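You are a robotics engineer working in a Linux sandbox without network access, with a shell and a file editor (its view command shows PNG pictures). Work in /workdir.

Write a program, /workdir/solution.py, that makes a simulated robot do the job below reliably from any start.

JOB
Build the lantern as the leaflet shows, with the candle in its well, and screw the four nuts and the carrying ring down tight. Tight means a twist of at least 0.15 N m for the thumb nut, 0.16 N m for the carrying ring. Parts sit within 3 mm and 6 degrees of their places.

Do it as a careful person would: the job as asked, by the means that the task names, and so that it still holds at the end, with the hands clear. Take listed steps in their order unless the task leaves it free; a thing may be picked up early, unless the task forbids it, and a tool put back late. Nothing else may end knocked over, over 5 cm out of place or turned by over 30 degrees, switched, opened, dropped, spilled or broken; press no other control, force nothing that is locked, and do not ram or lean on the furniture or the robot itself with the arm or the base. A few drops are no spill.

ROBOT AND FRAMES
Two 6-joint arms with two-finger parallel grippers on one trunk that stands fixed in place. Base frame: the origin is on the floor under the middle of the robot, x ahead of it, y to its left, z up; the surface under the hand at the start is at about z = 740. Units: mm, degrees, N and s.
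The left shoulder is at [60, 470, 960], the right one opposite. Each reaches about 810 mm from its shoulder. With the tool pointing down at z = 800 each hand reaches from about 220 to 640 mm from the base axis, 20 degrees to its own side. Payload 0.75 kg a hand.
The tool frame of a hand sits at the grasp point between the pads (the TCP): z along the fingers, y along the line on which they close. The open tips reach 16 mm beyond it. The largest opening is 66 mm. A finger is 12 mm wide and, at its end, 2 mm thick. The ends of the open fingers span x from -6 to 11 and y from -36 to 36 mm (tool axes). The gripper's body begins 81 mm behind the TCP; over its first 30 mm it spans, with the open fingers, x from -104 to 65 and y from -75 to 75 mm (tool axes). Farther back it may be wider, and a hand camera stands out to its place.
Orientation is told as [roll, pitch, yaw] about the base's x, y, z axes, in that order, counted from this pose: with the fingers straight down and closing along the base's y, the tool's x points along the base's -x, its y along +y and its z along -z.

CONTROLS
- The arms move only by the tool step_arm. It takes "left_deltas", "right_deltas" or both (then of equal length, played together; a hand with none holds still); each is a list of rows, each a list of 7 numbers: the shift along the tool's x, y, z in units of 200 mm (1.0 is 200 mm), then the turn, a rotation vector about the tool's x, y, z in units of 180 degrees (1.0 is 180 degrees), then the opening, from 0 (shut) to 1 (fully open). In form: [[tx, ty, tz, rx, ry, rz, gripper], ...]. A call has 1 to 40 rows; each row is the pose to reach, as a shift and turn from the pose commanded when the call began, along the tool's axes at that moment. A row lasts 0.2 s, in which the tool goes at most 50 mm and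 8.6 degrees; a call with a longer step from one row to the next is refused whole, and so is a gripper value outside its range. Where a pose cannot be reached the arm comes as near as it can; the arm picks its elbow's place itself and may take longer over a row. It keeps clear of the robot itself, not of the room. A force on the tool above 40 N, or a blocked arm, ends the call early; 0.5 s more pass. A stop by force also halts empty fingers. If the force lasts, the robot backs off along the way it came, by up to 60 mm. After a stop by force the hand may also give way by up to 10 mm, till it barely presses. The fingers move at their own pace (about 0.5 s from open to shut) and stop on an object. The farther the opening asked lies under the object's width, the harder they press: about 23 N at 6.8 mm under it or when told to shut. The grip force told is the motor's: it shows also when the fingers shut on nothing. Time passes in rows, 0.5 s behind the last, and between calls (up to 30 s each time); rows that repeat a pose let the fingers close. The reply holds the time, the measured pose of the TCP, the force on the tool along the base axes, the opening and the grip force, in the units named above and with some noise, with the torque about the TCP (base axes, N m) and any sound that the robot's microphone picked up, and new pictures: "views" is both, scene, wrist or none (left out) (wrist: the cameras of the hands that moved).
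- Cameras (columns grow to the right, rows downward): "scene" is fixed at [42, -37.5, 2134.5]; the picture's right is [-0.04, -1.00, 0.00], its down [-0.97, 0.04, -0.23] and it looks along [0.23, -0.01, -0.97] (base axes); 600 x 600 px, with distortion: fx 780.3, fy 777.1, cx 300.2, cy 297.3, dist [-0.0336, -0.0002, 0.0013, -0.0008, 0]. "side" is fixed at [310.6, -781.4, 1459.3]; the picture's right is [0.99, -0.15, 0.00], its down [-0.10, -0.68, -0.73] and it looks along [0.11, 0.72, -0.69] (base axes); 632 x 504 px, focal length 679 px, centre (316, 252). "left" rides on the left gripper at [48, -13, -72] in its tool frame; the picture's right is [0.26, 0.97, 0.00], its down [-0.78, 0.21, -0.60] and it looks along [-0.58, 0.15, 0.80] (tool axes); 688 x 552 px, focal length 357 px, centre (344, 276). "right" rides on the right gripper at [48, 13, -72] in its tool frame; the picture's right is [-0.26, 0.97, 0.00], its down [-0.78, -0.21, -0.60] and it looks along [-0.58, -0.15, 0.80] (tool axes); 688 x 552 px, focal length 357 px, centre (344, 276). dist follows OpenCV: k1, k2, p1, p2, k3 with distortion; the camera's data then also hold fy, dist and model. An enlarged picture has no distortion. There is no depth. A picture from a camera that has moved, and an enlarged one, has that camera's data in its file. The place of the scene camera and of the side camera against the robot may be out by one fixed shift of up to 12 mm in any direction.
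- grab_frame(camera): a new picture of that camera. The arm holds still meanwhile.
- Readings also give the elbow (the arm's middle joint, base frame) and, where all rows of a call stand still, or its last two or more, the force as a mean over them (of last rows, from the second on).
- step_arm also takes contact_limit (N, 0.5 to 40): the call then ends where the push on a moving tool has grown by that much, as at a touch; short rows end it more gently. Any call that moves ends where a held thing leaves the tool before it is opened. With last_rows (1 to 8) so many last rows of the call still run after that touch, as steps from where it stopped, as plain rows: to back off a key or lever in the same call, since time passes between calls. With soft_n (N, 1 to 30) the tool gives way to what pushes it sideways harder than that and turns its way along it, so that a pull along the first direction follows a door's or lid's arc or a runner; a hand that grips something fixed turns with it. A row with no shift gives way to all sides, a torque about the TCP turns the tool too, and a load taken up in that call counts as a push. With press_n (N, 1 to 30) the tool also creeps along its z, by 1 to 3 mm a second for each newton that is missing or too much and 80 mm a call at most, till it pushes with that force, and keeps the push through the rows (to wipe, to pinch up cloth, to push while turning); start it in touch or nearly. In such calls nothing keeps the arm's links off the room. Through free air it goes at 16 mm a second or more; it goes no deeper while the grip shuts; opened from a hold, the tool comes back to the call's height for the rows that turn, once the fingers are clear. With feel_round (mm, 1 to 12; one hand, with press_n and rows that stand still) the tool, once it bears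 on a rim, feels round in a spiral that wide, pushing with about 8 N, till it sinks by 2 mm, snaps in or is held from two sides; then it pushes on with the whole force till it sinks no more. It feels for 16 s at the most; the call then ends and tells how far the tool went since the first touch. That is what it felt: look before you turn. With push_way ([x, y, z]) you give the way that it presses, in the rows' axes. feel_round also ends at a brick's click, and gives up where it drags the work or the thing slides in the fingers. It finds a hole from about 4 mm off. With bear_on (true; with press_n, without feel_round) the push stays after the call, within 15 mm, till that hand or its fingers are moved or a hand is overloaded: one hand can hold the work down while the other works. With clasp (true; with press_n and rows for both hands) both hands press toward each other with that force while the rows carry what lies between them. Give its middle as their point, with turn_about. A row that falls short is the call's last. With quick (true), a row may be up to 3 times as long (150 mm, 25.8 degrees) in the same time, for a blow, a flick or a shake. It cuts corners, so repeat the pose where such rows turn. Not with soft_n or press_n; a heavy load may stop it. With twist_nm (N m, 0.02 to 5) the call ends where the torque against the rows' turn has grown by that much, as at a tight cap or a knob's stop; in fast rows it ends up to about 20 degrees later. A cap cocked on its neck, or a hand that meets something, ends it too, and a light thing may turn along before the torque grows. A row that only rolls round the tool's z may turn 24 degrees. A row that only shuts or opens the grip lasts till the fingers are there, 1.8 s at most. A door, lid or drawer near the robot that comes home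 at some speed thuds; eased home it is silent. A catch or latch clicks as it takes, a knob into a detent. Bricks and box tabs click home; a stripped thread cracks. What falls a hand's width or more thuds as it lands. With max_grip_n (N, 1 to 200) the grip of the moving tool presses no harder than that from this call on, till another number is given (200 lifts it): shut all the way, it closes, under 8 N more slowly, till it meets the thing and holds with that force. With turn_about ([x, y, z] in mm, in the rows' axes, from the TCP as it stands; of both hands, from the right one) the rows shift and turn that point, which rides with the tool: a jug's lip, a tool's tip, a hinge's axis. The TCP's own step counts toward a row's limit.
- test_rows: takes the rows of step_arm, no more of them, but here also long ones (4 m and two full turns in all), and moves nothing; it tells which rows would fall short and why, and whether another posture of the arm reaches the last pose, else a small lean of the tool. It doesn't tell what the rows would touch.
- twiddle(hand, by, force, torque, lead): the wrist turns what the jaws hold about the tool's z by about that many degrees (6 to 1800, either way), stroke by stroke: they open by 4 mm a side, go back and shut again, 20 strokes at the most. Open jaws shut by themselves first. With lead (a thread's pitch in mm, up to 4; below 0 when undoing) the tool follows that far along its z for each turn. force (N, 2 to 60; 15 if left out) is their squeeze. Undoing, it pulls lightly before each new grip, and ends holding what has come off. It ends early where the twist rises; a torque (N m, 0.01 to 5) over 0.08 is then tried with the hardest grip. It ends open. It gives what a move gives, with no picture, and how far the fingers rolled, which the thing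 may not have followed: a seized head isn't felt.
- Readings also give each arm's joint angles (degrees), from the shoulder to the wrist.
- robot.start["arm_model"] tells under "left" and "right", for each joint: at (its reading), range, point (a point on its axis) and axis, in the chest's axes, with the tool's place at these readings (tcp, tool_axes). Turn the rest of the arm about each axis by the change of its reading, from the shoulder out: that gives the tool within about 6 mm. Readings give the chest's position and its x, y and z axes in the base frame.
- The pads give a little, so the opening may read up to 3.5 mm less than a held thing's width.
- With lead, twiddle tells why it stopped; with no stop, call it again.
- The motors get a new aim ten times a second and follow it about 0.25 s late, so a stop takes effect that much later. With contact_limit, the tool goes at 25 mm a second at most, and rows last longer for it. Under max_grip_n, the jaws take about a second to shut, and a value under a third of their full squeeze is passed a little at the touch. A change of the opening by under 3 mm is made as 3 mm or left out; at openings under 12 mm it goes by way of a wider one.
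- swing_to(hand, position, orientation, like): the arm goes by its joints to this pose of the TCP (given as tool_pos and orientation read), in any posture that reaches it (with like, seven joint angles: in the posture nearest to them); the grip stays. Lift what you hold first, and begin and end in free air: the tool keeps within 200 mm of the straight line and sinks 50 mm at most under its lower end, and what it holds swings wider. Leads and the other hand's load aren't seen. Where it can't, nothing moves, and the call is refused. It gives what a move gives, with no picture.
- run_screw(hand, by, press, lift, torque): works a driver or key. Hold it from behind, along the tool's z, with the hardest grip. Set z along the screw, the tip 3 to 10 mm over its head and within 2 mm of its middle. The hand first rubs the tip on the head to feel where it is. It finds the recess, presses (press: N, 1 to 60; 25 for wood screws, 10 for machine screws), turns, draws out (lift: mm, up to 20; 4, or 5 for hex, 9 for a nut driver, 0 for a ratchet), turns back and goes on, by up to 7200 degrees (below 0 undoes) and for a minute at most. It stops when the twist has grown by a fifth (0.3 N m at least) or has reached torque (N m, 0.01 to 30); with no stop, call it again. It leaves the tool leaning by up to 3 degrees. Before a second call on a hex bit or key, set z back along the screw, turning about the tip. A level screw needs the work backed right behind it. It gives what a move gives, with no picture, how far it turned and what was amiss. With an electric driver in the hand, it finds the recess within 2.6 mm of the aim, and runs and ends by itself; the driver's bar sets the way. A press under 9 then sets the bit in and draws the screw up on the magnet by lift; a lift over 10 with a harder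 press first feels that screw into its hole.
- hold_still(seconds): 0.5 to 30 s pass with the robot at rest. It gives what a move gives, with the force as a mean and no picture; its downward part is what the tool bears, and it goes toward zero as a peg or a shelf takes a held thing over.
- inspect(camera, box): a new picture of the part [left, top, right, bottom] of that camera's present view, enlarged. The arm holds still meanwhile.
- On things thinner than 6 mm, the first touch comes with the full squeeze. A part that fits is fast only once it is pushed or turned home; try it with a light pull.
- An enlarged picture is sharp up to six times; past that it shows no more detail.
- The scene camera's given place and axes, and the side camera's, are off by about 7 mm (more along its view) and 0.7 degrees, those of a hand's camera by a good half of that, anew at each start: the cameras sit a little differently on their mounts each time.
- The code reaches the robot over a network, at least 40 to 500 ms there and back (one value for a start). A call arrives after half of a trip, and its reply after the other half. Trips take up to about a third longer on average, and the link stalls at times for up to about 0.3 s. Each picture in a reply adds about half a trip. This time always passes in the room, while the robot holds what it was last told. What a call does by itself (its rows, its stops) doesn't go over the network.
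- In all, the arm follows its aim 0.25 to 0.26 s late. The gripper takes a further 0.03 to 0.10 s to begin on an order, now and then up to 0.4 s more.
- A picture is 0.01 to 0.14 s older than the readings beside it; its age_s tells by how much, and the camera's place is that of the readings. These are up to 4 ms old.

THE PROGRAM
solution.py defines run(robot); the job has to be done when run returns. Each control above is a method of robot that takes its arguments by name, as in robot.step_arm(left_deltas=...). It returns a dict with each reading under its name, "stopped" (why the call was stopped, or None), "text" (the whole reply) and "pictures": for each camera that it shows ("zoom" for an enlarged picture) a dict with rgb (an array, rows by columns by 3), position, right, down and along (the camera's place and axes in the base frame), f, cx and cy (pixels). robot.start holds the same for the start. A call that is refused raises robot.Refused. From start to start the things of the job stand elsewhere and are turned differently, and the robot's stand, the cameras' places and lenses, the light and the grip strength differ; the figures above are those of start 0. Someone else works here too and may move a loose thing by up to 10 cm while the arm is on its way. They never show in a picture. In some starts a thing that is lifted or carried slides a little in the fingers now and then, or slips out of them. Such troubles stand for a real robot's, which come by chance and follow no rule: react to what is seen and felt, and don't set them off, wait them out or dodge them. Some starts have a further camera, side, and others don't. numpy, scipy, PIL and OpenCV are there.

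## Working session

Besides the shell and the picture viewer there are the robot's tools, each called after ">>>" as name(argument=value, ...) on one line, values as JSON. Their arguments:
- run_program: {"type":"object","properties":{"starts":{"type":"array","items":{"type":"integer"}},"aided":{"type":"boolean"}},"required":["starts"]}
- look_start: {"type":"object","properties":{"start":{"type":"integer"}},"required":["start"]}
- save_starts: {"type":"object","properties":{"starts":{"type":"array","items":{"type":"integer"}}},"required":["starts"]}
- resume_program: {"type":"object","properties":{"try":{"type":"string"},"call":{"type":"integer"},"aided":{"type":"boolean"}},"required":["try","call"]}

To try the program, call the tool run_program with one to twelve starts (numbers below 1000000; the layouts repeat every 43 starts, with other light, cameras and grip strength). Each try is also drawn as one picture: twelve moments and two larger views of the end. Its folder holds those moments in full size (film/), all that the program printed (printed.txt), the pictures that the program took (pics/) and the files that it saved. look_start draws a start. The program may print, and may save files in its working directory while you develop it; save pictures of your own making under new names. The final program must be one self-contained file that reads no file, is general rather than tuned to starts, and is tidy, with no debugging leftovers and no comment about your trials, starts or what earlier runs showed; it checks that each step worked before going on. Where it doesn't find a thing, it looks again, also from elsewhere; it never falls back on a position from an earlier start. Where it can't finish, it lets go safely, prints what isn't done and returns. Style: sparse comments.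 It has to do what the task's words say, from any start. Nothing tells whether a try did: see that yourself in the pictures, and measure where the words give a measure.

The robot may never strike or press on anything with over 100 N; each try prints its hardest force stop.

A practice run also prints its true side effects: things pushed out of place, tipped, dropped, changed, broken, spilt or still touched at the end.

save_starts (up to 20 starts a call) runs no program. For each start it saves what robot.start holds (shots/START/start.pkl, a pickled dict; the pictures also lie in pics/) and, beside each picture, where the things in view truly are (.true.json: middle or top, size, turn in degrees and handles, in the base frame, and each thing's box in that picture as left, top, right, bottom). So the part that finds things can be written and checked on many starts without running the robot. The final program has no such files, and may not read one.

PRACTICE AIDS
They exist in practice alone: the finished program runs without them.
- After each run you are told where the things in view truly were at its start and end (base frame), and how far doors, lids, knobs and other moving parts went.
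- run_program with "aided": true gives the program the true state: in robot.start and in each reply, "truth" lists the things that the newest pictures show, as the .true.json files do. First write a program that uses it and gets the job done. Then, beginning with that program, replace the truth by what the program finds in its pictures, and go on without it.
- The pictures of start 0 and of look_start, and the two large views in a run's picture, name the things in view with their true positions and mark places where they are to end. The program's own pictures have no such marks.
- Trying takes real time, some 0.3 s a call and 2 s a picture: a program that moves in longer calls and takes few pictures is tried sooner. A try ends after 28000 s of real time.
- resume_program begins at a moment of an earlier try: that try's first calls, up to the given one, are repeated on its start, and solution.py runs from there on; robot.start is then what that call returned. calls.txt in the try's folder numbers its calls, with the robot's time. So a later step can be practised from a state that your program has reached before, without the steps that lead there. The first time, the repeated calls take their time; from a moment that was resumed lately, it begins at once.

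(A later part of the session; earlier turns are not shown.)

View /workdir/view/a.png

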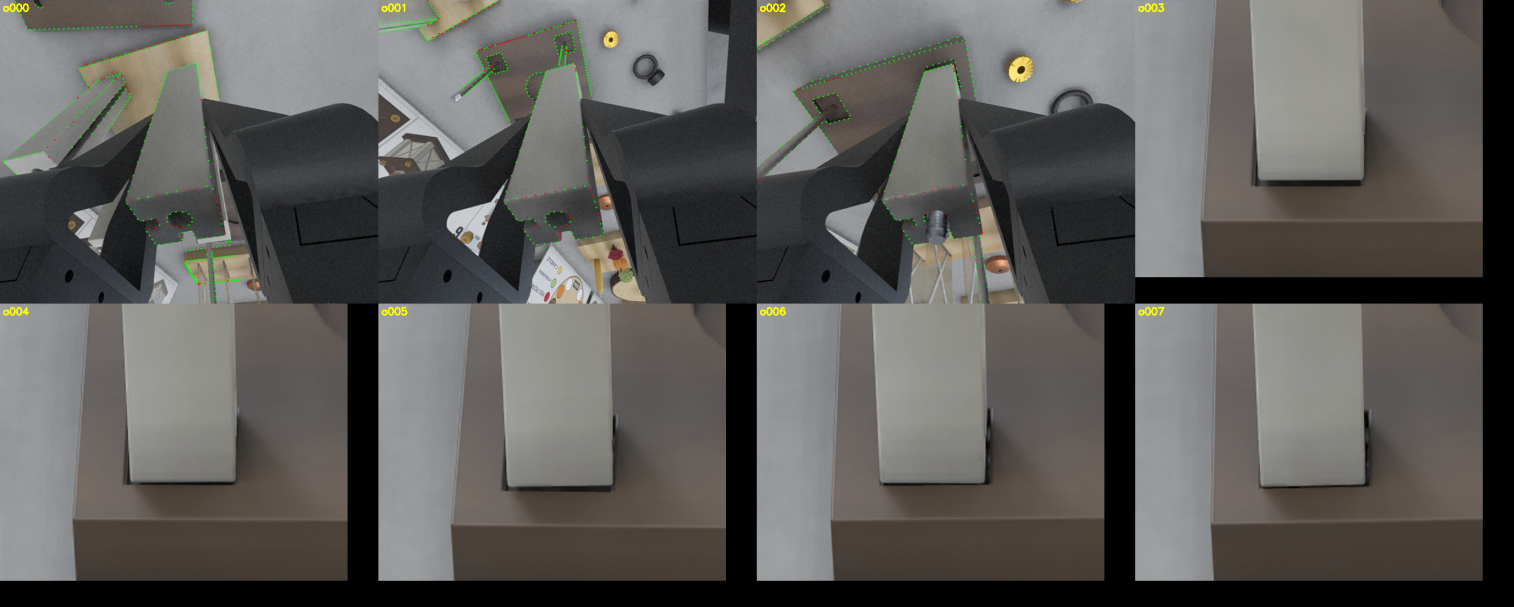

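```bash
cd /workdir; ls dev dev/src; cat dev/src/10_geom.py dev/src/20_shapes.py
```

```text
dev:
__pycache__
ba.pkl
ba2.pkl
ba3.pkl
build.sh
cal.pkl
dims.py
h.py
lib0.py
mont.py
plot.py
sol.py
src
t1.py
t10.py
t11.py
t12.py
t13.py
t14.py
t2.py
t3.py
t4.py
t5.py
t6.py
t7.py
t8.py
t9.py
tab.py
vis0.py

dev/src:
10_geom.py
20_shapes.py
30_view.py
40_world.py
50_arm.py
import time

import cv2
import numpy as np
from scipy.spatial import ConvexHull
from scipy.spatial.transform import Rotation

X, Y, Z = np.eye(3)
SIDE = {"left": -1, "right": 1}
TOOL_DOWN = np.diag([-1.0, 1.0, -1.0])
CORNERS = [(1, 1), (-1, 1), (-1, -1), (1, -1)]
UPPER, FORE, HAND = float(np.hypot(60, 300)), 300.0, 199.75
MAX_GAP = 66.0
rng = np.random.default_rng(0)


class Trouble(Exception):
    """A step did not work out."""


# ---------------------------------------------------------------- geometry

def norm(v):
    return np.linalg.norm(v, axis=-1)


def unit(v):
    v = np.asarray(v, float)
    return v / (norm(v)[..., None] + 1e-12)


def rot(v):
    return cv2.Rodrigues(np.radians(np.asarray(v, float)))[0]


def rotvec(R):
    return np.degrees(Rotation.from_matrix(R[:3, :3]).as_rotvec())


def pose(p=(0, 0, 0), R=None):
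    T = np.eye(4)
    T[:3, 3] = p
    if R is not None:
        T[:3, :3] = R
    return T


def flat(x, y, z, yaw=0.0):
    return pose((x, y, z), rot((0, 0, yaw)))


def inv(T):
    return pose(-T[:3, :3].T @ T[:3, 3], T[:3, :3].T)


def apply(T, P):
    return np.asarray(P, float) @ T[:3, :3].T + T[:3, 3]


def shifted(T, d):
    return pose(T[:3, 3] + d, T[:3, :3])


def twist(x):
    return pose(x[:3], rot(x[3:]))


def untwist(T):
    return np.r_[T[:3, 3], rotvec(T)]


def yaw_of(T):
    return np.degrees(np.arctan2(T[1, 0] - T[0, 1], T[0, 0] + T[1, 1]))


def lean_of(T):
    return np.degrees(np.arccos(np.clip(abs(T[2, 2]), 0, 1)))


def wrap(a, period=360):
    return (a + period / 2) % period - period / 2


def heading(deg):
    return np.array([np.cos(np.radians(deg)), np.sin(np.radians(deg)), 0.0])


def skew(v):
    return np.array([[0, -v[2], v[1]], [v[2], 0, -v[0]], [-v[1], v[0], 0]])


def adjoint(T):
    A = np.zeros((6, 6))
    A[:3, :3] = A[3:, 3:] = T[:3, :3]
    A[:3, 3:] = np.radians(skew(T[:3, 3]) @ T[:3, :3])
    return A


def shoulder(hand):
    return np.array([60.0, -470.0 * SIDE[hand], 960.0])


def chain(hand, q):
    """The tool's pose, and each joint's axis and a point on it."""
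    s, start = SIDE[hand], shoulder(hand)
    R1 = rot((0, 0, s * q[0]))
    R2 = R1 @ rot((0, q[1], 0))
    R3 = R2 @ rot((0, q[2], 0))
    R4 = R3 @ rot((0, 0, s * q[3]))
    R5 = R4 @ rot((0, q[4], 0))
    elbow = start + R2 @ (60, 0, 300)
    wrist = elbow + FORE * R3[:, 2]
    axes = np.array([s * Z, R1[:, 1], R1[:, 1], s * R3[:, 2], R4[:, 1], s * R5[:, 2]])
    points = np.array([start, start, elbow, wrist, wrist, wrist])
    return pose(wrist + HAND * R5[:, 2], R5 @ rot((0, 0, s * q[5]))), axes, points


def forward(hand, q):
    return chain(hand, q)[0]


def stretch(hand, T):
    return norm(T[:3, 3] - HAND * T[:3, 2] - shoulder(hand))


def inverse(hand, T, near=None):
    """Joint angles with the elbow up; of the two wrist postures, the one nearest to near."""
    s = SIDE[hand]
    w = T[:3, 3] - HAND * T[:3, 2] - shoulder(hand)
    turn = np.degrees(np.arctan2(w[1], w[0]))
    bend = np.arccos(np.clip((w @ w - UPPER ** 2 - FORE ** 2) / (2 * UPPER * FORE), -1, 1))
    lift = np.arctan2(np.hypot(w[0], w[1]), w[2]) - np.arctan2(FORE * np.sin(bend), UPPER + FORE * np.cos(bend))
    crook = np.arctan2(60, 300)
    M = (rot((0, 0, turn)) @ rot((0, np.degrees(lift + bend), 0))).T @ T[:3, :3]
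    q = np.degrees([np.radians(s * turn), lift - crook, bend + crook, s * np.arctan2(M[1, 2], M[0, 2]),
                    np.arccos(np.clip(M[2, 2], -1, 1)), s * np.arctan2(M[2, 1], -M[2, 0])])
    if near is not None:
        other = np.r_[q[:3], wrap(q[3] + 180), -q[4], wrap(q[5] + 180)]
        if abs(wrap(other - near)).sum() < abs(wrap(q - near)).sum():
            return other
    return q


# ---------------------------------------------------------------- shapes

def box(lo, hi):
    return np.array([(x, y, z) for x in (lo[0], hi[0]) for y in (lo[1], hi[1]) for z in (lo[2], hi[2])], float)


def prism(radius, z0, z1, at=(0, 0), top=None, sides=10):
    ring = np.array([heading(a) for a in np.arange(sides) * 360 / sides])
    return np.vstack([ring * radius + (*at, z0), ring * (top or radius) + (*at, z1)])


def square(half, at=(0, 0), depth=None):
    return [(at[0] + a * half, at[1] + b * (depth or half)) for a, b in ((-1, -1), (1, -1), (1, 1), (-1, 1))]


class Solid:
    """A convex hull."""

    def __init__(self, points):
        self.points = np.asarray(points, float)
        planes = np.unique(ConvexHull(self.points).equations.round(6), axis=0)
        self.normals, self.offsets = planes[:, :3], -planes[:, 3]
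        self.middle = (self.points.min(0) + self.points.max(0)) / 2
        self.radius = norm(self.points - self.middle).max()

    def hides(self, P, eye, grow=-0.15):
        ray = unit(eye - P)
        rate, room = ray @ self.normals.T, self.offsets + grow - P @ self.normals.T
        t = room / np.where(abs(rate) < 1e-9, 1e-9, rate)
        enter = np.maximum(np.where(rate <= -1e-9, t, -1e9).max(1), 0.8)
        return enter < np.minimum(np.where(rate > -1e-9, t, 1e9).min(1), norm(eye - P))

    def distance(self, P):
        return (P @ self.normals.T - self.offsets).max(-1)


class Shape:
    """A part as its creases, the outlines of its round pieces, and convex solids."""

    def __init__(self):
        self.creases, self.rounds, self.solids = [], [], []
        self.groups, self.clear = 0, False

    def line(self, a, b, face, other=None, step=4.0):
        a, b = np.array(a, float), np.array(b, float)
        n = max(2, round(norm(b - a) / step))
        for t in (np.arange(n) + 0.5) / n:
            self.creases.append([*a + (b - a) * t, *unit(b - a), *face, *(face if other is None else other), self.groups])
        self.groups += 1

    def loop(self, corners, z, face=Z, outer=True, step=4.0):
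        for a, b in zip(corners, corners[1:] + corners[:1]):
            out = unit((b[1] - a[1], a[0] - b[0], 0))
            self.line((*a, z), (*b, z), out if face is None else face, out if outer else None, step)

    def circle(self, at, radius, n, face=Z, outer=True):
        for k in range(n):
            out = heading(k * 360 / n)
            first = out if face is None else face
            self.creases.append([*at + radius * out, *np.cross(Z, out), *first, *(out if outer else first),
                                 self.groups + 4 * k // n])
        self.groups += 4

    def cylinder(self, at, radius, z0, z1, n):
        self.rounds += [[*at, z, *Z, radius, self.groups] for z in np.linspace(z0, z1, n)]
        self.groups += 2

    def hoop(self, middle, radius, tube, n):
        outs = [np.array([h[0], 0, h[1]]) for h in map(heading, np.arange(n) * 360 / n)]
        for k, out in enumerate(outs):
            self.rounds.append([*middle + radius * out, *np.cross(Y, out), tube, self.groups + 2 * (4 * k // n)])
        self.groups += 8
        for a, b in zip(outs[::4], outs[4::4] + outs[:1]):
            self.solid([middle + c * (radius + r) + y * Y for c in (a, b) for r in (-2, 2) for y in (-2, 2)])

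    def block(self, lo, hi, step=4.0, foot=True):
        corners = [(lo[0], lo[1]), (hi[0], lo[1]), (hi[0], hi[1]), (lo[0], hi[1])]
        self.loop(corners, hi[2], step=step)
        if foot:
            self.loop(corners, lo[2], face=-Z, step=2 * step)
        self.solid(box(lo, hi))

    def solid(self, points):
        self.solids.append(Solid(points))

    def done(self):
        self.creases = np.array(self.creases).reshape(-1, 13)
        self.rounds = np.array(self.rounds).reshape(-1, 8)
        self.points = np.vstack([s.points for s in self.solids])
        return self

    def outline(self, eye):
        """Edge points, their directions and their edge numbers, as seen from eye."""
        c = self.creases
        ray = unit(eye - c[:, :3])
        c = c[np.maximum((ray * c[:, 6:9]).sum(1), (ray * c[:, 9:12]).sum(1)) > 0.08]
        P, G, group = [c[:, :3]], [c[:, 3:6]], [c[:, 12]]
        r = self.rounds
        ray = eye - r[:, :3]
        ray -= (ray * r[:, 3:6]).sum(1, keepdims=True) * r[:, 3:6]
        cos = r[:, 6:7] / (norm(ray)[:, None] + 1e-9)
        ok = cos[:, 0] < 0.8
        r, ray, cos = r[ok], unit(ray[ok]), cos[ok]
        for k, side in enumerate((1, -1)):
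            P.append(r[:, :3] + r[:, 6:7] * (cos * ray + side * np.sqrt(1 - cos ** 2) * np.cross(r[:, 3:6], ray)))
            G.append(r[:, 3:6])
            group.append(r[:, 7] + k)
        P, G, group = np.vstack(P), np.vstack(G), np.concatenate(group).astype(int)
        ok = norm(np.cross(unit(eye - P), G)) > 0.12
        return P[ok], G[ok], group[ok]


def base_shape():
    s = Shape()
    s.block((-72, -72, 0), (72, 72, 24))
    s.circle(24 * Z, 23.4, 24, outer=False)
    for a, b in CORNERS:
        at = (50 * a, 50 * b)
        s.loop(square(11.7, at), 24, outer=False, step=5)
        s.cylinder(at, 2.75, 45, 140, 16)
        s.solid(prism(2.7, 24, 157, at, sides=6))
    return s.done()


def post_shape():
    s = Shape()
    w, g, k = 10.87, 2.05, 6.2
    s.loop([(-w, -w), (w, -w), (w, -g), (k, -g), (k, g), (w, g), (w, w), (g, w), (g, k), (-g, k), (-g, w), (-w, w)],
           120, step=2.5)
    s.circle(120 * Z, 3.45, 12, outer=False)
    s.loop(square(w), 0, face=-Z, step=3)
    for a, b in CORNERS:
        s.line((a * w, b * w, 0), (a * w, b * w, 120), a * X, b * Y, step=6)
    for a in (-g, g):
        s.line((w, a, 0), (w, a, 120), X, step=10)
        s.line((a, w, 0), (a, w, 120), Y, step=10)
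    s.solid(box((-w, -w, 0), (w, w, 120)))
    return s.done()


def board_shape():
    s = Shape()
    s.block((-59.8, -59.8, 0), (59.8, 59.8, 10))
    return s.done()


def rack_shape():
    s = Shape()
    s.block((-99.8, -57.9, 0), (99.8, 57.9, 20))
    return s.done()


def roof_shape():
    s = Shape()
    s.block((-68, -68, 0), (68, 68, 8))
    for a, b in CORNERS:
        s.circle(np.array([50 * a, 50 * b, 8.0]), 3.85, 12, outer=False)
    s.block((-16.9, -16.9, 8), (16.9, 16.9, 43.9), step=3, foot=False)
    s.cylinder((0, 0), 3.05, 48, 65, 5)
    s.solid(prism(3, 44, 68, sides=6))
    return s.done()


def pane_shape():
    s = Shape()
    s.clear = True
    for face in (Y, -Y):
        def bar(x0, z0, x1, z1, step=5):
            s.line((x0, 1.55 * face[1], z0), (x1, 1.55 * face[1], z1), face, step=step)
        for up in (1, -1):
            bar(-37.6, 56.8 + up * 55.8, 37.6, 56.8 + up * 55.8)
            bar(-31, 56.8 + up * 50.8, 31, 56.8 + up * 50.8)
            for a in (1, -1):
                bar(a * 2.45, 56.8, a * 37.4, 56.8 + up * 50.8)
                bar(0, 56.8 + up * 3.55, a * 32.5, 56.8 + up * 50.8)
        for a in (1, -1):
            bar(a * 43.5, 4, a * 43.5, 110, step=8)
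    s.solid(box((-43.5, -1.5, 0), (43.5, 1.5, 113.6)))
    return s.done()


def nut_shape():
    s = Shape()
    s.circle(10 * Z, 10.5, 24)
    s.circle(0 * Z, 10.5, 24, face=-Z)
    s.circle(13 * Z, 3.3, 12, outer=False)
    s.cylinder((0, 0), 10.5, 2.5, 7.5, 3)
    s.solid(np.vstack([prism(10.4, 0, 10), prism(4, 10, 13)]))
    return s.done()


def cowl_shape():
    s = Shape()
    s.circle(9 * Z, 27, 36)
    s.circle(0 * Z, 27, 36, face=-Z)
    s.circle(16 * Z, 3.75, 12, outer=False)
    s.solid(np.vstack([prism(26.8, 0, 9), prism(5, 9, 16)]))
    return s.done()


def candle_shape():
    s = Shape()
    s.circle(61.5 * Z, 21.8, 32)
    s.circle(62 * Z, 18, 24, outer=False)
    s.circle(0 * Z, 22, 32, face=-Z)
    s.cylinder((0, 0), 22, 6, 56, 10)
    s.solid(prism(21.6, 0, 61.8))
    s.solid(prism(3, 60, 76, sides=4))
    return s.done()


def ring_shape():
    s = Shape()
    s.circle(12 * Z, 11.9, 24, face=None)
    s.circle(0 * Z, 11.9, 24, face=-Z)
    s.circle(0 * Z, 3.35, 8, face=-Z, outer=False)
    s.cylinder((0, 0), 11.9, 2, 10, 4)
    s.solid(np.vstack([prism(11.8, 0, 12), prism(8, 12, 14)]))
    s.hoop(29 * Z, 15, 2.9, 32)
    return s.done()


def finger_points(side, gap):
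    levels = ((16, -3, 10, 0, 2), (-38, -22, 24, 3, 24), (-52, -27, 27, 4, 26), (-81, -19, 19, 5, 26))
    return np.array([(x, side * (gap / 2 + y), z) for z, x0, x1, y0, y1 in levels for x in (x0, x1) for y in (y0, y1)])


SHAPES = {"base": base_shape(), "post": post_shape(), "board": board_shape(), "rack": rack_shape(),
          "roof": roof_shape(), "pane": pane_shape(), "nut": nut_shape(), "cowl": cowl_shape(),
          "candle": candle_shape(), "ring": ring_shape()}
FINGERS = {side: Solid(finger_points(side, 0)) for side in (1, -1)}
PALM = [Solid(box((-20, -76, -106), (30, 76, -81))), Solid(box((-119, -22, -140), (25, 22, -94))),
        Solid(box((-32, -32, -225), (32, 32, -100)))]
LENS = Solid(box((20, -26, -96), (65, 26, -74)))
LIMB = Solid(box((-30, -30, -20), (30, 30, 320)))
PLATFORM = Solid(box((-400, -640, 700), (168, 640, 836)))
```

```bash
cd /workdir; cat dev/src/30_view.py dev/src/40_world.py
```

```text
# ---------------------------------------------------------------- pictures

class View:
    LINEAR = ((np.arange(256) / 255.0) ** 2.2).astype(np.float32)

    def __init__(self, picture):
        self.rgb = np.ascontiguousarray(picture["rgb"])
        self.h, self.w = self.rgb.shape[:2]
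        U, _, V = np.linalg.svd(np.array([picture["right"], picture["down"], picture["along"]]).T)
        self.told = pose(picture["position"], U @ V)
        self.f = np.array([picture["f"], picture.get("fy", picture["f"])])
        self.c = np.array([picture["cx"], picture["cy"]]) - 0.5
        self.dist = picture.get("dist")
        self.linear = cv2.GaussianBlur(self.LINEAR[self.rgb], (0, 0), 0.7)
        self.soft = cv2.GaussianBlur(self.rgb.astype(np.float32), (0, 0), 0.9)
        self.fields = {}

    def pixels(self, P):
        x = P[..., :2] / np.maximum(P[..., 2:], 1e-3)
        if self.dist is not None:
            k1, k2, p1, p2, k3 = self.dist
            a, b = x[..., 0], x[..., 1]
            r = np.minimum(a * a + b * b, 2)
            x = np.stack([a * k + 2 * p1 * a * b + p2 * (r + 2 * a * a),
                          b * k + p1 * (r + 2 * b * b) + 2 * p2 * a * b], -1)
        return x * self.f + self.c

    def inside(self, uv, border=3):
        return ((uv > border) & (uv < (self.w - 1 - border, self.h - 1 - border))).all(-1)

    def lookup(self, image, uv):
        uv = np.asarray(uv)
        u = np.clip(np.rint(uv[..., 0]), 0, self.w - 1).astype(np.intp)
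        v = np.clip(np.rint(uv[..., 1]), 0, self.h - 1).astype(np.intp)
        return image[v, u]

    def edge_field(self, blur):
        """Edge directions as doubled-angle vectors, so that clutter cancels when they are blurred."""
        if not self.fields:
            gx, gy = (cv2.Sobel(self.soft, cv2.CV_32F, a, 1 - a, scale=1 / 8) for a in (1, 0))
            xx, xy, yy = (gx * gx).mean(2), (gx * gy).mean(2), (gy * gy).mean(2)
            self.grain = max(0.35, float(np.sqrt(np.percentile(xx + yy, 40))))
            scale = xx + yy + (3.5 * self.grain + 0.01 * self.soft.mean(2)) ** 2
            self.fields[0] = np.dstack([(xx - yy) / scale, 2 * xy / scale])
        if blur not in self.fields:
            self.fields[blur] = cv2.GaussianBlur(self.fields[0], (0, 0), blur) * max(1.0, 0.6 * blur)
        return self.fields[blur]

    def edges_across(self, uv, normal, reach=5):
        """Offsets and strengths of the edges that cross each normal."""
        self.edge_field(0)
        steps = np.arange(-reach - 1, reach + 1.01, 0.5)
        along = normal[:, ::-1] * (-1, 1)
        strips = []
        for a in (-1.5, 0, 1.5):
            at = ((uv + a * along)[:, None] + steps[None, :, None] * normal[:, None]).astype(np.float32)
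            strips.append(cv2.remap(self.linear, at[..., 0], at[..., 1], cv2.INTER_CUBIC,
                                    borderMode=cv2.BORDER_REPLICATE))
        strip = np.maximum(np.mean(strips, 0), 0)
        slope = norm(strip[:, 3:-1] - strip[:, 1:-3])
        level = 255 * strip ** (1 / 2.2)
        strength = norm(level[:, 3:-1] - level[:, 1:-3])[:, 1:-1] / np.sqrt(3) / self.grain
        a, b, c = slope[:, :-2], slope[:, 1:-1], slope[:, 2:]
        peak = (b >= a) & (b > c) & (strength > 1.8)
        sideways = np.abs(255 * np.maximum(strips[0], 0) ** (1 / 2.2) - 255 * np.maximum(strips[2], 0) ** (1 / 2.2))
        peak &= sideways[:, 3:-3].mean(2) / 3 / self.grain < 0.5 * strength + 0.3
        offset = steps[3:-3] + 0.25 * (a - c) / np.minimum(a - 2 * b + c, -1e-9) * peak
        return offset, np.where(peak, strength / (strength + 4), 0)


class Fit:
    """A shape's pose in a picture, as a twist away from where it was expected."""

    def __init__(self, x, info=None, hit=(), uv=(), surprise=0.0):
        self.x, self.info, self.hit, self.uv, self.surprise = x, info, hit, uv, surprise
        self.hits, self.count = int(np.sum(hit)), len(hit)
        self.share = self.hits / max(self.count, 1)
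        self.good = False


def project_edges(view, T, P, G):
    """Pixels, normals and their change with a twist of the shape, for its edge points P along G."""
    Pc = apply(T, P)
    uv = view.pixels(Pc)
    x, y, z = Pc.T
    D = np.zeros((len(P), 2, 3))
    D[:, 0, 0], D[:, 1, 1] = view.f[0] / z, view.f[1] / z
    D[:, 0, 2], D[:, 1, 2] = -view.f[0] * x / z ** 2, -view.f[1] * y / z ** 2
    D = D @ T[:3, :3]
    normal = unit(np.einsum("nij,nj->ni", D, G))[:, ::-1] * (1, -1)
    return uv, normal, np.concatenate([D, np.radians(np.cross(P[:, None], D))], 2)


def search(view, T, P, G, cov, tries):
    """Twists, drawn from the prior and annealed, that lay the edge points on edges of the picture."""
    keep = rng.permutation(len(P))[:160]
    uv, normal, J = project_edges(view, T, P[keep], G[keep])
    spread = np.sqrt(np.einsum("nij,jk,nik->", J, cov, J) / len(uv))
    if spread < 1.2:
        return [np.zeros(6)]
    wanted = np.stack([normal[:, 0] ** 2 - normal[:, 1] ** 2, 2 * normal[:, 0] * normal[:, 1]], 1).astype(np.float32)
    prior = np.linalg.inv(cov)
    motion = np.einsum("nij,nik->jk", J, J) / len(uv)
    J = J.reshape(-1, 6).T
    xs = 1.2 * rng.standard_normal((int(tries * np.clip(spread / 8, 0.3, 3)), 6)) @ np.linalg.cholesky(cov).T
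    xs[0] = 0
    for blur in [b for b in (8, 5, 3, 3, 2, 2) if b < spread / 3] + [1.5, 1, 1]:
        at = uv + (xs @ J).reshape(len(xs), -1, 2)
        score = (view.lookup(view.edge_field(blur), at) * wanted).sum(2) * view.inside(at, 0)
        score = score.mean(1) - 0.004 * np.einsum("ni,ij,nj->n", xs, prior, xs)
        order = xs[np.argsort(-score)[:400]]
        best, free = [], np.ones(len(order), bool)
        while free.any() and len(best) < 24:
            best.append(order[free.argmax()])
            d = order - best[-1]
            free &= np.einsum("ni,ij,nj->n", d, motion, d) > (0.8 * blur) ** 2
        step = np.linalg.cholesky(np.linalg.inv(4 * motion / blur ** 2 + 3 * prior))
        counts = np.ceil(tries / 10 / (1 + np.arange(len(best)))).astype(int) + 10
        xs = np.repeat(best, counts, 0)
        xs = np.vstack([best, xs + rng.standard_normal(xs.shape) @ step.T])
    return best[:3] + [np.zeros(6)]


def refine(view, T, edges, cov, x):
    prior = np.linalg.inv(cov)
    for widths in ((2.5, 2, 1.5), (1.5, 1, 1)):
        at = T @ twist(x)
        P, G, group = edges(at)
        if len(P) < 8:
            return Fit(x)
        uv, normal, J = project_edges(view, at, P, G)
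        J = np.einsum("ni,nij->nj", normal, J)
        offset, strength = view.edges_across(uv, normal)
        rows, dx = np.arange(len(P)), np.zeros(6)
        for width in widths:
            miss = offset - (J @ dx)[:, None]
            k = (strength * np.exp(-0.5 * (miss / width) ** 2)).argmax(1)
            weight = strength[rows, k] / (1 + (miss[rows, k] / (0.6 * width)) ** 2) ** 2
            # the points of one edge share much of their error
            weight /= 0.3 ** 2 + 0.2 ** 2 * np.bincount(group, weight)[group]
            info = J.T @ (weight[:, None] * J)
            dx = np.linalg.solve(info + prior, J.T @ (weight * offset[rows, k]) - prior @ x)
        x = untwist(twist(x) @ twist(dx))
    hit = (strength[rows, k] > 0.35) & (abs(offset[rows, k] - J @ dx) < 0.9)
    return Fit(x, info, hit, uv, float(x @ prior @ x))


def match(view, T, edges, cov, tries=2500):
    """The best fit of a shape expected at T in the camera's frame; edges(T) gives its visible edge points."""
    P, G, _ = edges(T)
    if len(P) < 8:
        return Fit(np.zeros(6))
    fits = [refine(view, T, edges, cov, x) for x in search(view, T, P, G, cov, tries)]
    return max(fits, key=lambda f: f.hits - 0.3 * f.count - 0.3 * f.surprise)


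# ---------------------------------------------------------------- what is where

TABLE = 740.0
RESTING = (1, 1, 0.1, 0.03, 0.03, 1)
FIT_NOISE = np.diag([0.08, 0.08, 0.08, 0.03, 0.03, 0.03]) ** 2


class Frame:
    """A pose in its parent's frame. Its error is six states of the world's Kalman filter."""

    def __init__(self, world, local, parent, sd):
        self.world, n = world, len(world.P)
        self.at = slice(n, n + 6)
        world.P = np.pad(world.P, (0, 6))
        world.frames.append(self)
        self.put(local, parent, sd)

    @property
    def T(self):
        return self.local if self.parent is None else self.parent.T @ self.local

    @property
    def p(self):
        return self.T[:3, 3]

    def put(self, local, parent, sd):
        self.local, self.parent = local, parent
        self.world.P[self.at] = self.world.P[:, self.at] = 0
        self.loosen(sd)

    def loosen(self, sd, about=np.eye(4)):
        A = adjoint(about)
        self.world.P[self.at, self.at] += A @ np.diag(np.square(sd)) @ A.T

    def attach(self, parent):
        local, J = self.T, self.jacobian()
        if parent is not None:
            local, J = inv(parent.T) @ local, self.jacobian_in(parent)
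        A = np.eye(len(self.world.P))
        A[self.at] = J
        self.local, self.parent, self.world.P = local, parent, A @ self.world.P @ A.T

    def own_jacobian(self):
        return np.eye(6)

    def jacobian(self):
        J = np.zeros((6, len(self.world.P)))
        if self.parent is not None:
            J = adjoint(inv(self.local)) @ self.parent.jacobian()
        J[:, self.at] = self.own_jacobian()
        return J

    def jacobian_in(self, other):
        return self.jacobian() - adjoint(inv(self.T) @ other.T) @ other.jacobian()

    def doubt_in(self, other):
        H = self.jacobian_in(other)
        return H @ self.world.P @ H.T

    def correct(self, x):
        self.local = self.local @ twist(x)

    def under(self, other):
        return self is other or (self.parent is not None and self.parent.under(other))


class Joints(Frame):
    """The wrist's flange, from the joints' readings and their unknown offsets."""

    def __init__(self, world, hand, q):
        self.hand, self.q, self.offsets = hand, q, np.zeros(6)
        root = Frame(world, pose(shoulder(hand)), None, (4, 4, 4, 0.3, 0.3, 0.3))
        super().__init__(world, np.eye(4), root, (1, 1, 1.3, 2, 2.5, 2.5))
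        self.correct(0)

    def correct(self, x):
        self.offsets = self.offsets + x
        self.local = shifted(forward(self.hand, self.q + self.offsets), -shoulder(self.hand))

    def own_jacobian(self):
        T, axes, points = chain(self.hand, self.q + self.offsets)
        return np.hstack([np.radians(np.cross(axes, T[:3, 3] - points)) @ T[:3, :3], axes @ T[:3, :3]]).T


class Body(Frame):
    def __init__(self, world, kind, T, sd):
        super().__init__(world, T, None, sd)
        self.kind, self.shape, self.placed = kind, SHAPES[kind], False

    def solids(self):
        return [(self.T, s) for s in self.shape.solids]


class World:
    def __init__(self):
        self.P, self.frames, self.bodies, self.arms = np.zeros((0, 0)), [], [], {}

    def add(self, kind, T, sd):
        self.bodies.append(Body(self, kind, T, sd))
        return self.bodies[-1]

    def of(self, kind):
        return [b for b in self.bodies if b.kind == kind]

    def absorb(self, H, cov, x, info):
        """Takes in the best twist x of a measurement with the prior cov and the information info."""
        prior = np.linalg.inv(cov)
        gain = self.P @ H.T @ prior
        self.P = self.P - gain @ (cov - np.linalg.inv(info + prior)) @ gain.T
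        self.P = (self.P + self.P.T) / 2
        step = gain @ x
        for frame in self.frames:
            frame.correct(step[frame.at])

    def screens(self, camera, but=()):
        """What may hide an edge: solids in the camera's frame, each with a margin."""
        back = inv(camera.T)
        found = [(back @ T, s, 0.5) for b in self.bodies if b not in but and not b.shape.clear for T, s in b.solids()]
        found.append((back, PLATFORM, 3))
        for arm in self.arms.values():
            if camera is arm.camera:
                found += [(back @ T, s, 0.6) for T, s in arm.fingers()]
            else:
                found += [(back @ T, s, 5) for T, s in arm.solids()]
        return found

    @staticmethod
    def unhidden(view, P, screens):
        """Which of the points P, in the camera's frame, show in the view."""
        ok = (P[:, 2] > 15) & view.inside(view.pixels(P))
        rays, far = unit(P), norm(P)
        for T, solid, margin in screens:
            middle = apply(T, solid.middle)
            reach = solid.radius + margin
            near = ok & (norm(np.cross(rays, middle)) < reach) & (far > norm(middle) - reach)
            if near.any():
                back = inv(T)
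                ok[near] = ~solid.hides(apply(back, P[near]), back[:3, 3], margin)
        return ok

    def edges(self, view, parts, screens):
        """A function that gives the visible edge points of some rigidly joined shapes at a pose."""
        def visible(T):
            found = []
            for k, (shape, local) in enumerate(parts):
                P, G, group = shape.outline(inv(T @ local)[:3, 3])
                found.append((apply(local, P), G @ local[:3, :3].T, group + 100 * k))
            P, G, group = map(np.concatenate, zip(*found))
            own = [(T @ local, s, -0.15) for shape, local in parts if not shape.clear for s in shape.solids]
            ok = self.unhidden(view, apply(T, P), screens + own)
            return P[ok], G[ok], group[ok]
        return visible

    def measure(self, view, camera, bodies, noise=FIT_NOISE, least=0.55):
        """Fits bodies as one rigid group; the estimate is corrected only by a good fit."""
        first = bodies[0]
        H = first.jacobian_in(camera)
        cov = H @ self.P @ H.T + noise
        parts = [(b.shape, inv(first.T) @ b.T) for b in bodies]
        fit = match(view, inv(camera.T) @ first.T, self.edges(view, parts, self.screens(camera, bodies)), cov)
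        fit.good = fit.hits >= 12 and fit.share >= least and fit.surprise < 30
        if fit.good:
            self.absorb(H, cov, fit.x, fit.info)
        return fit
```

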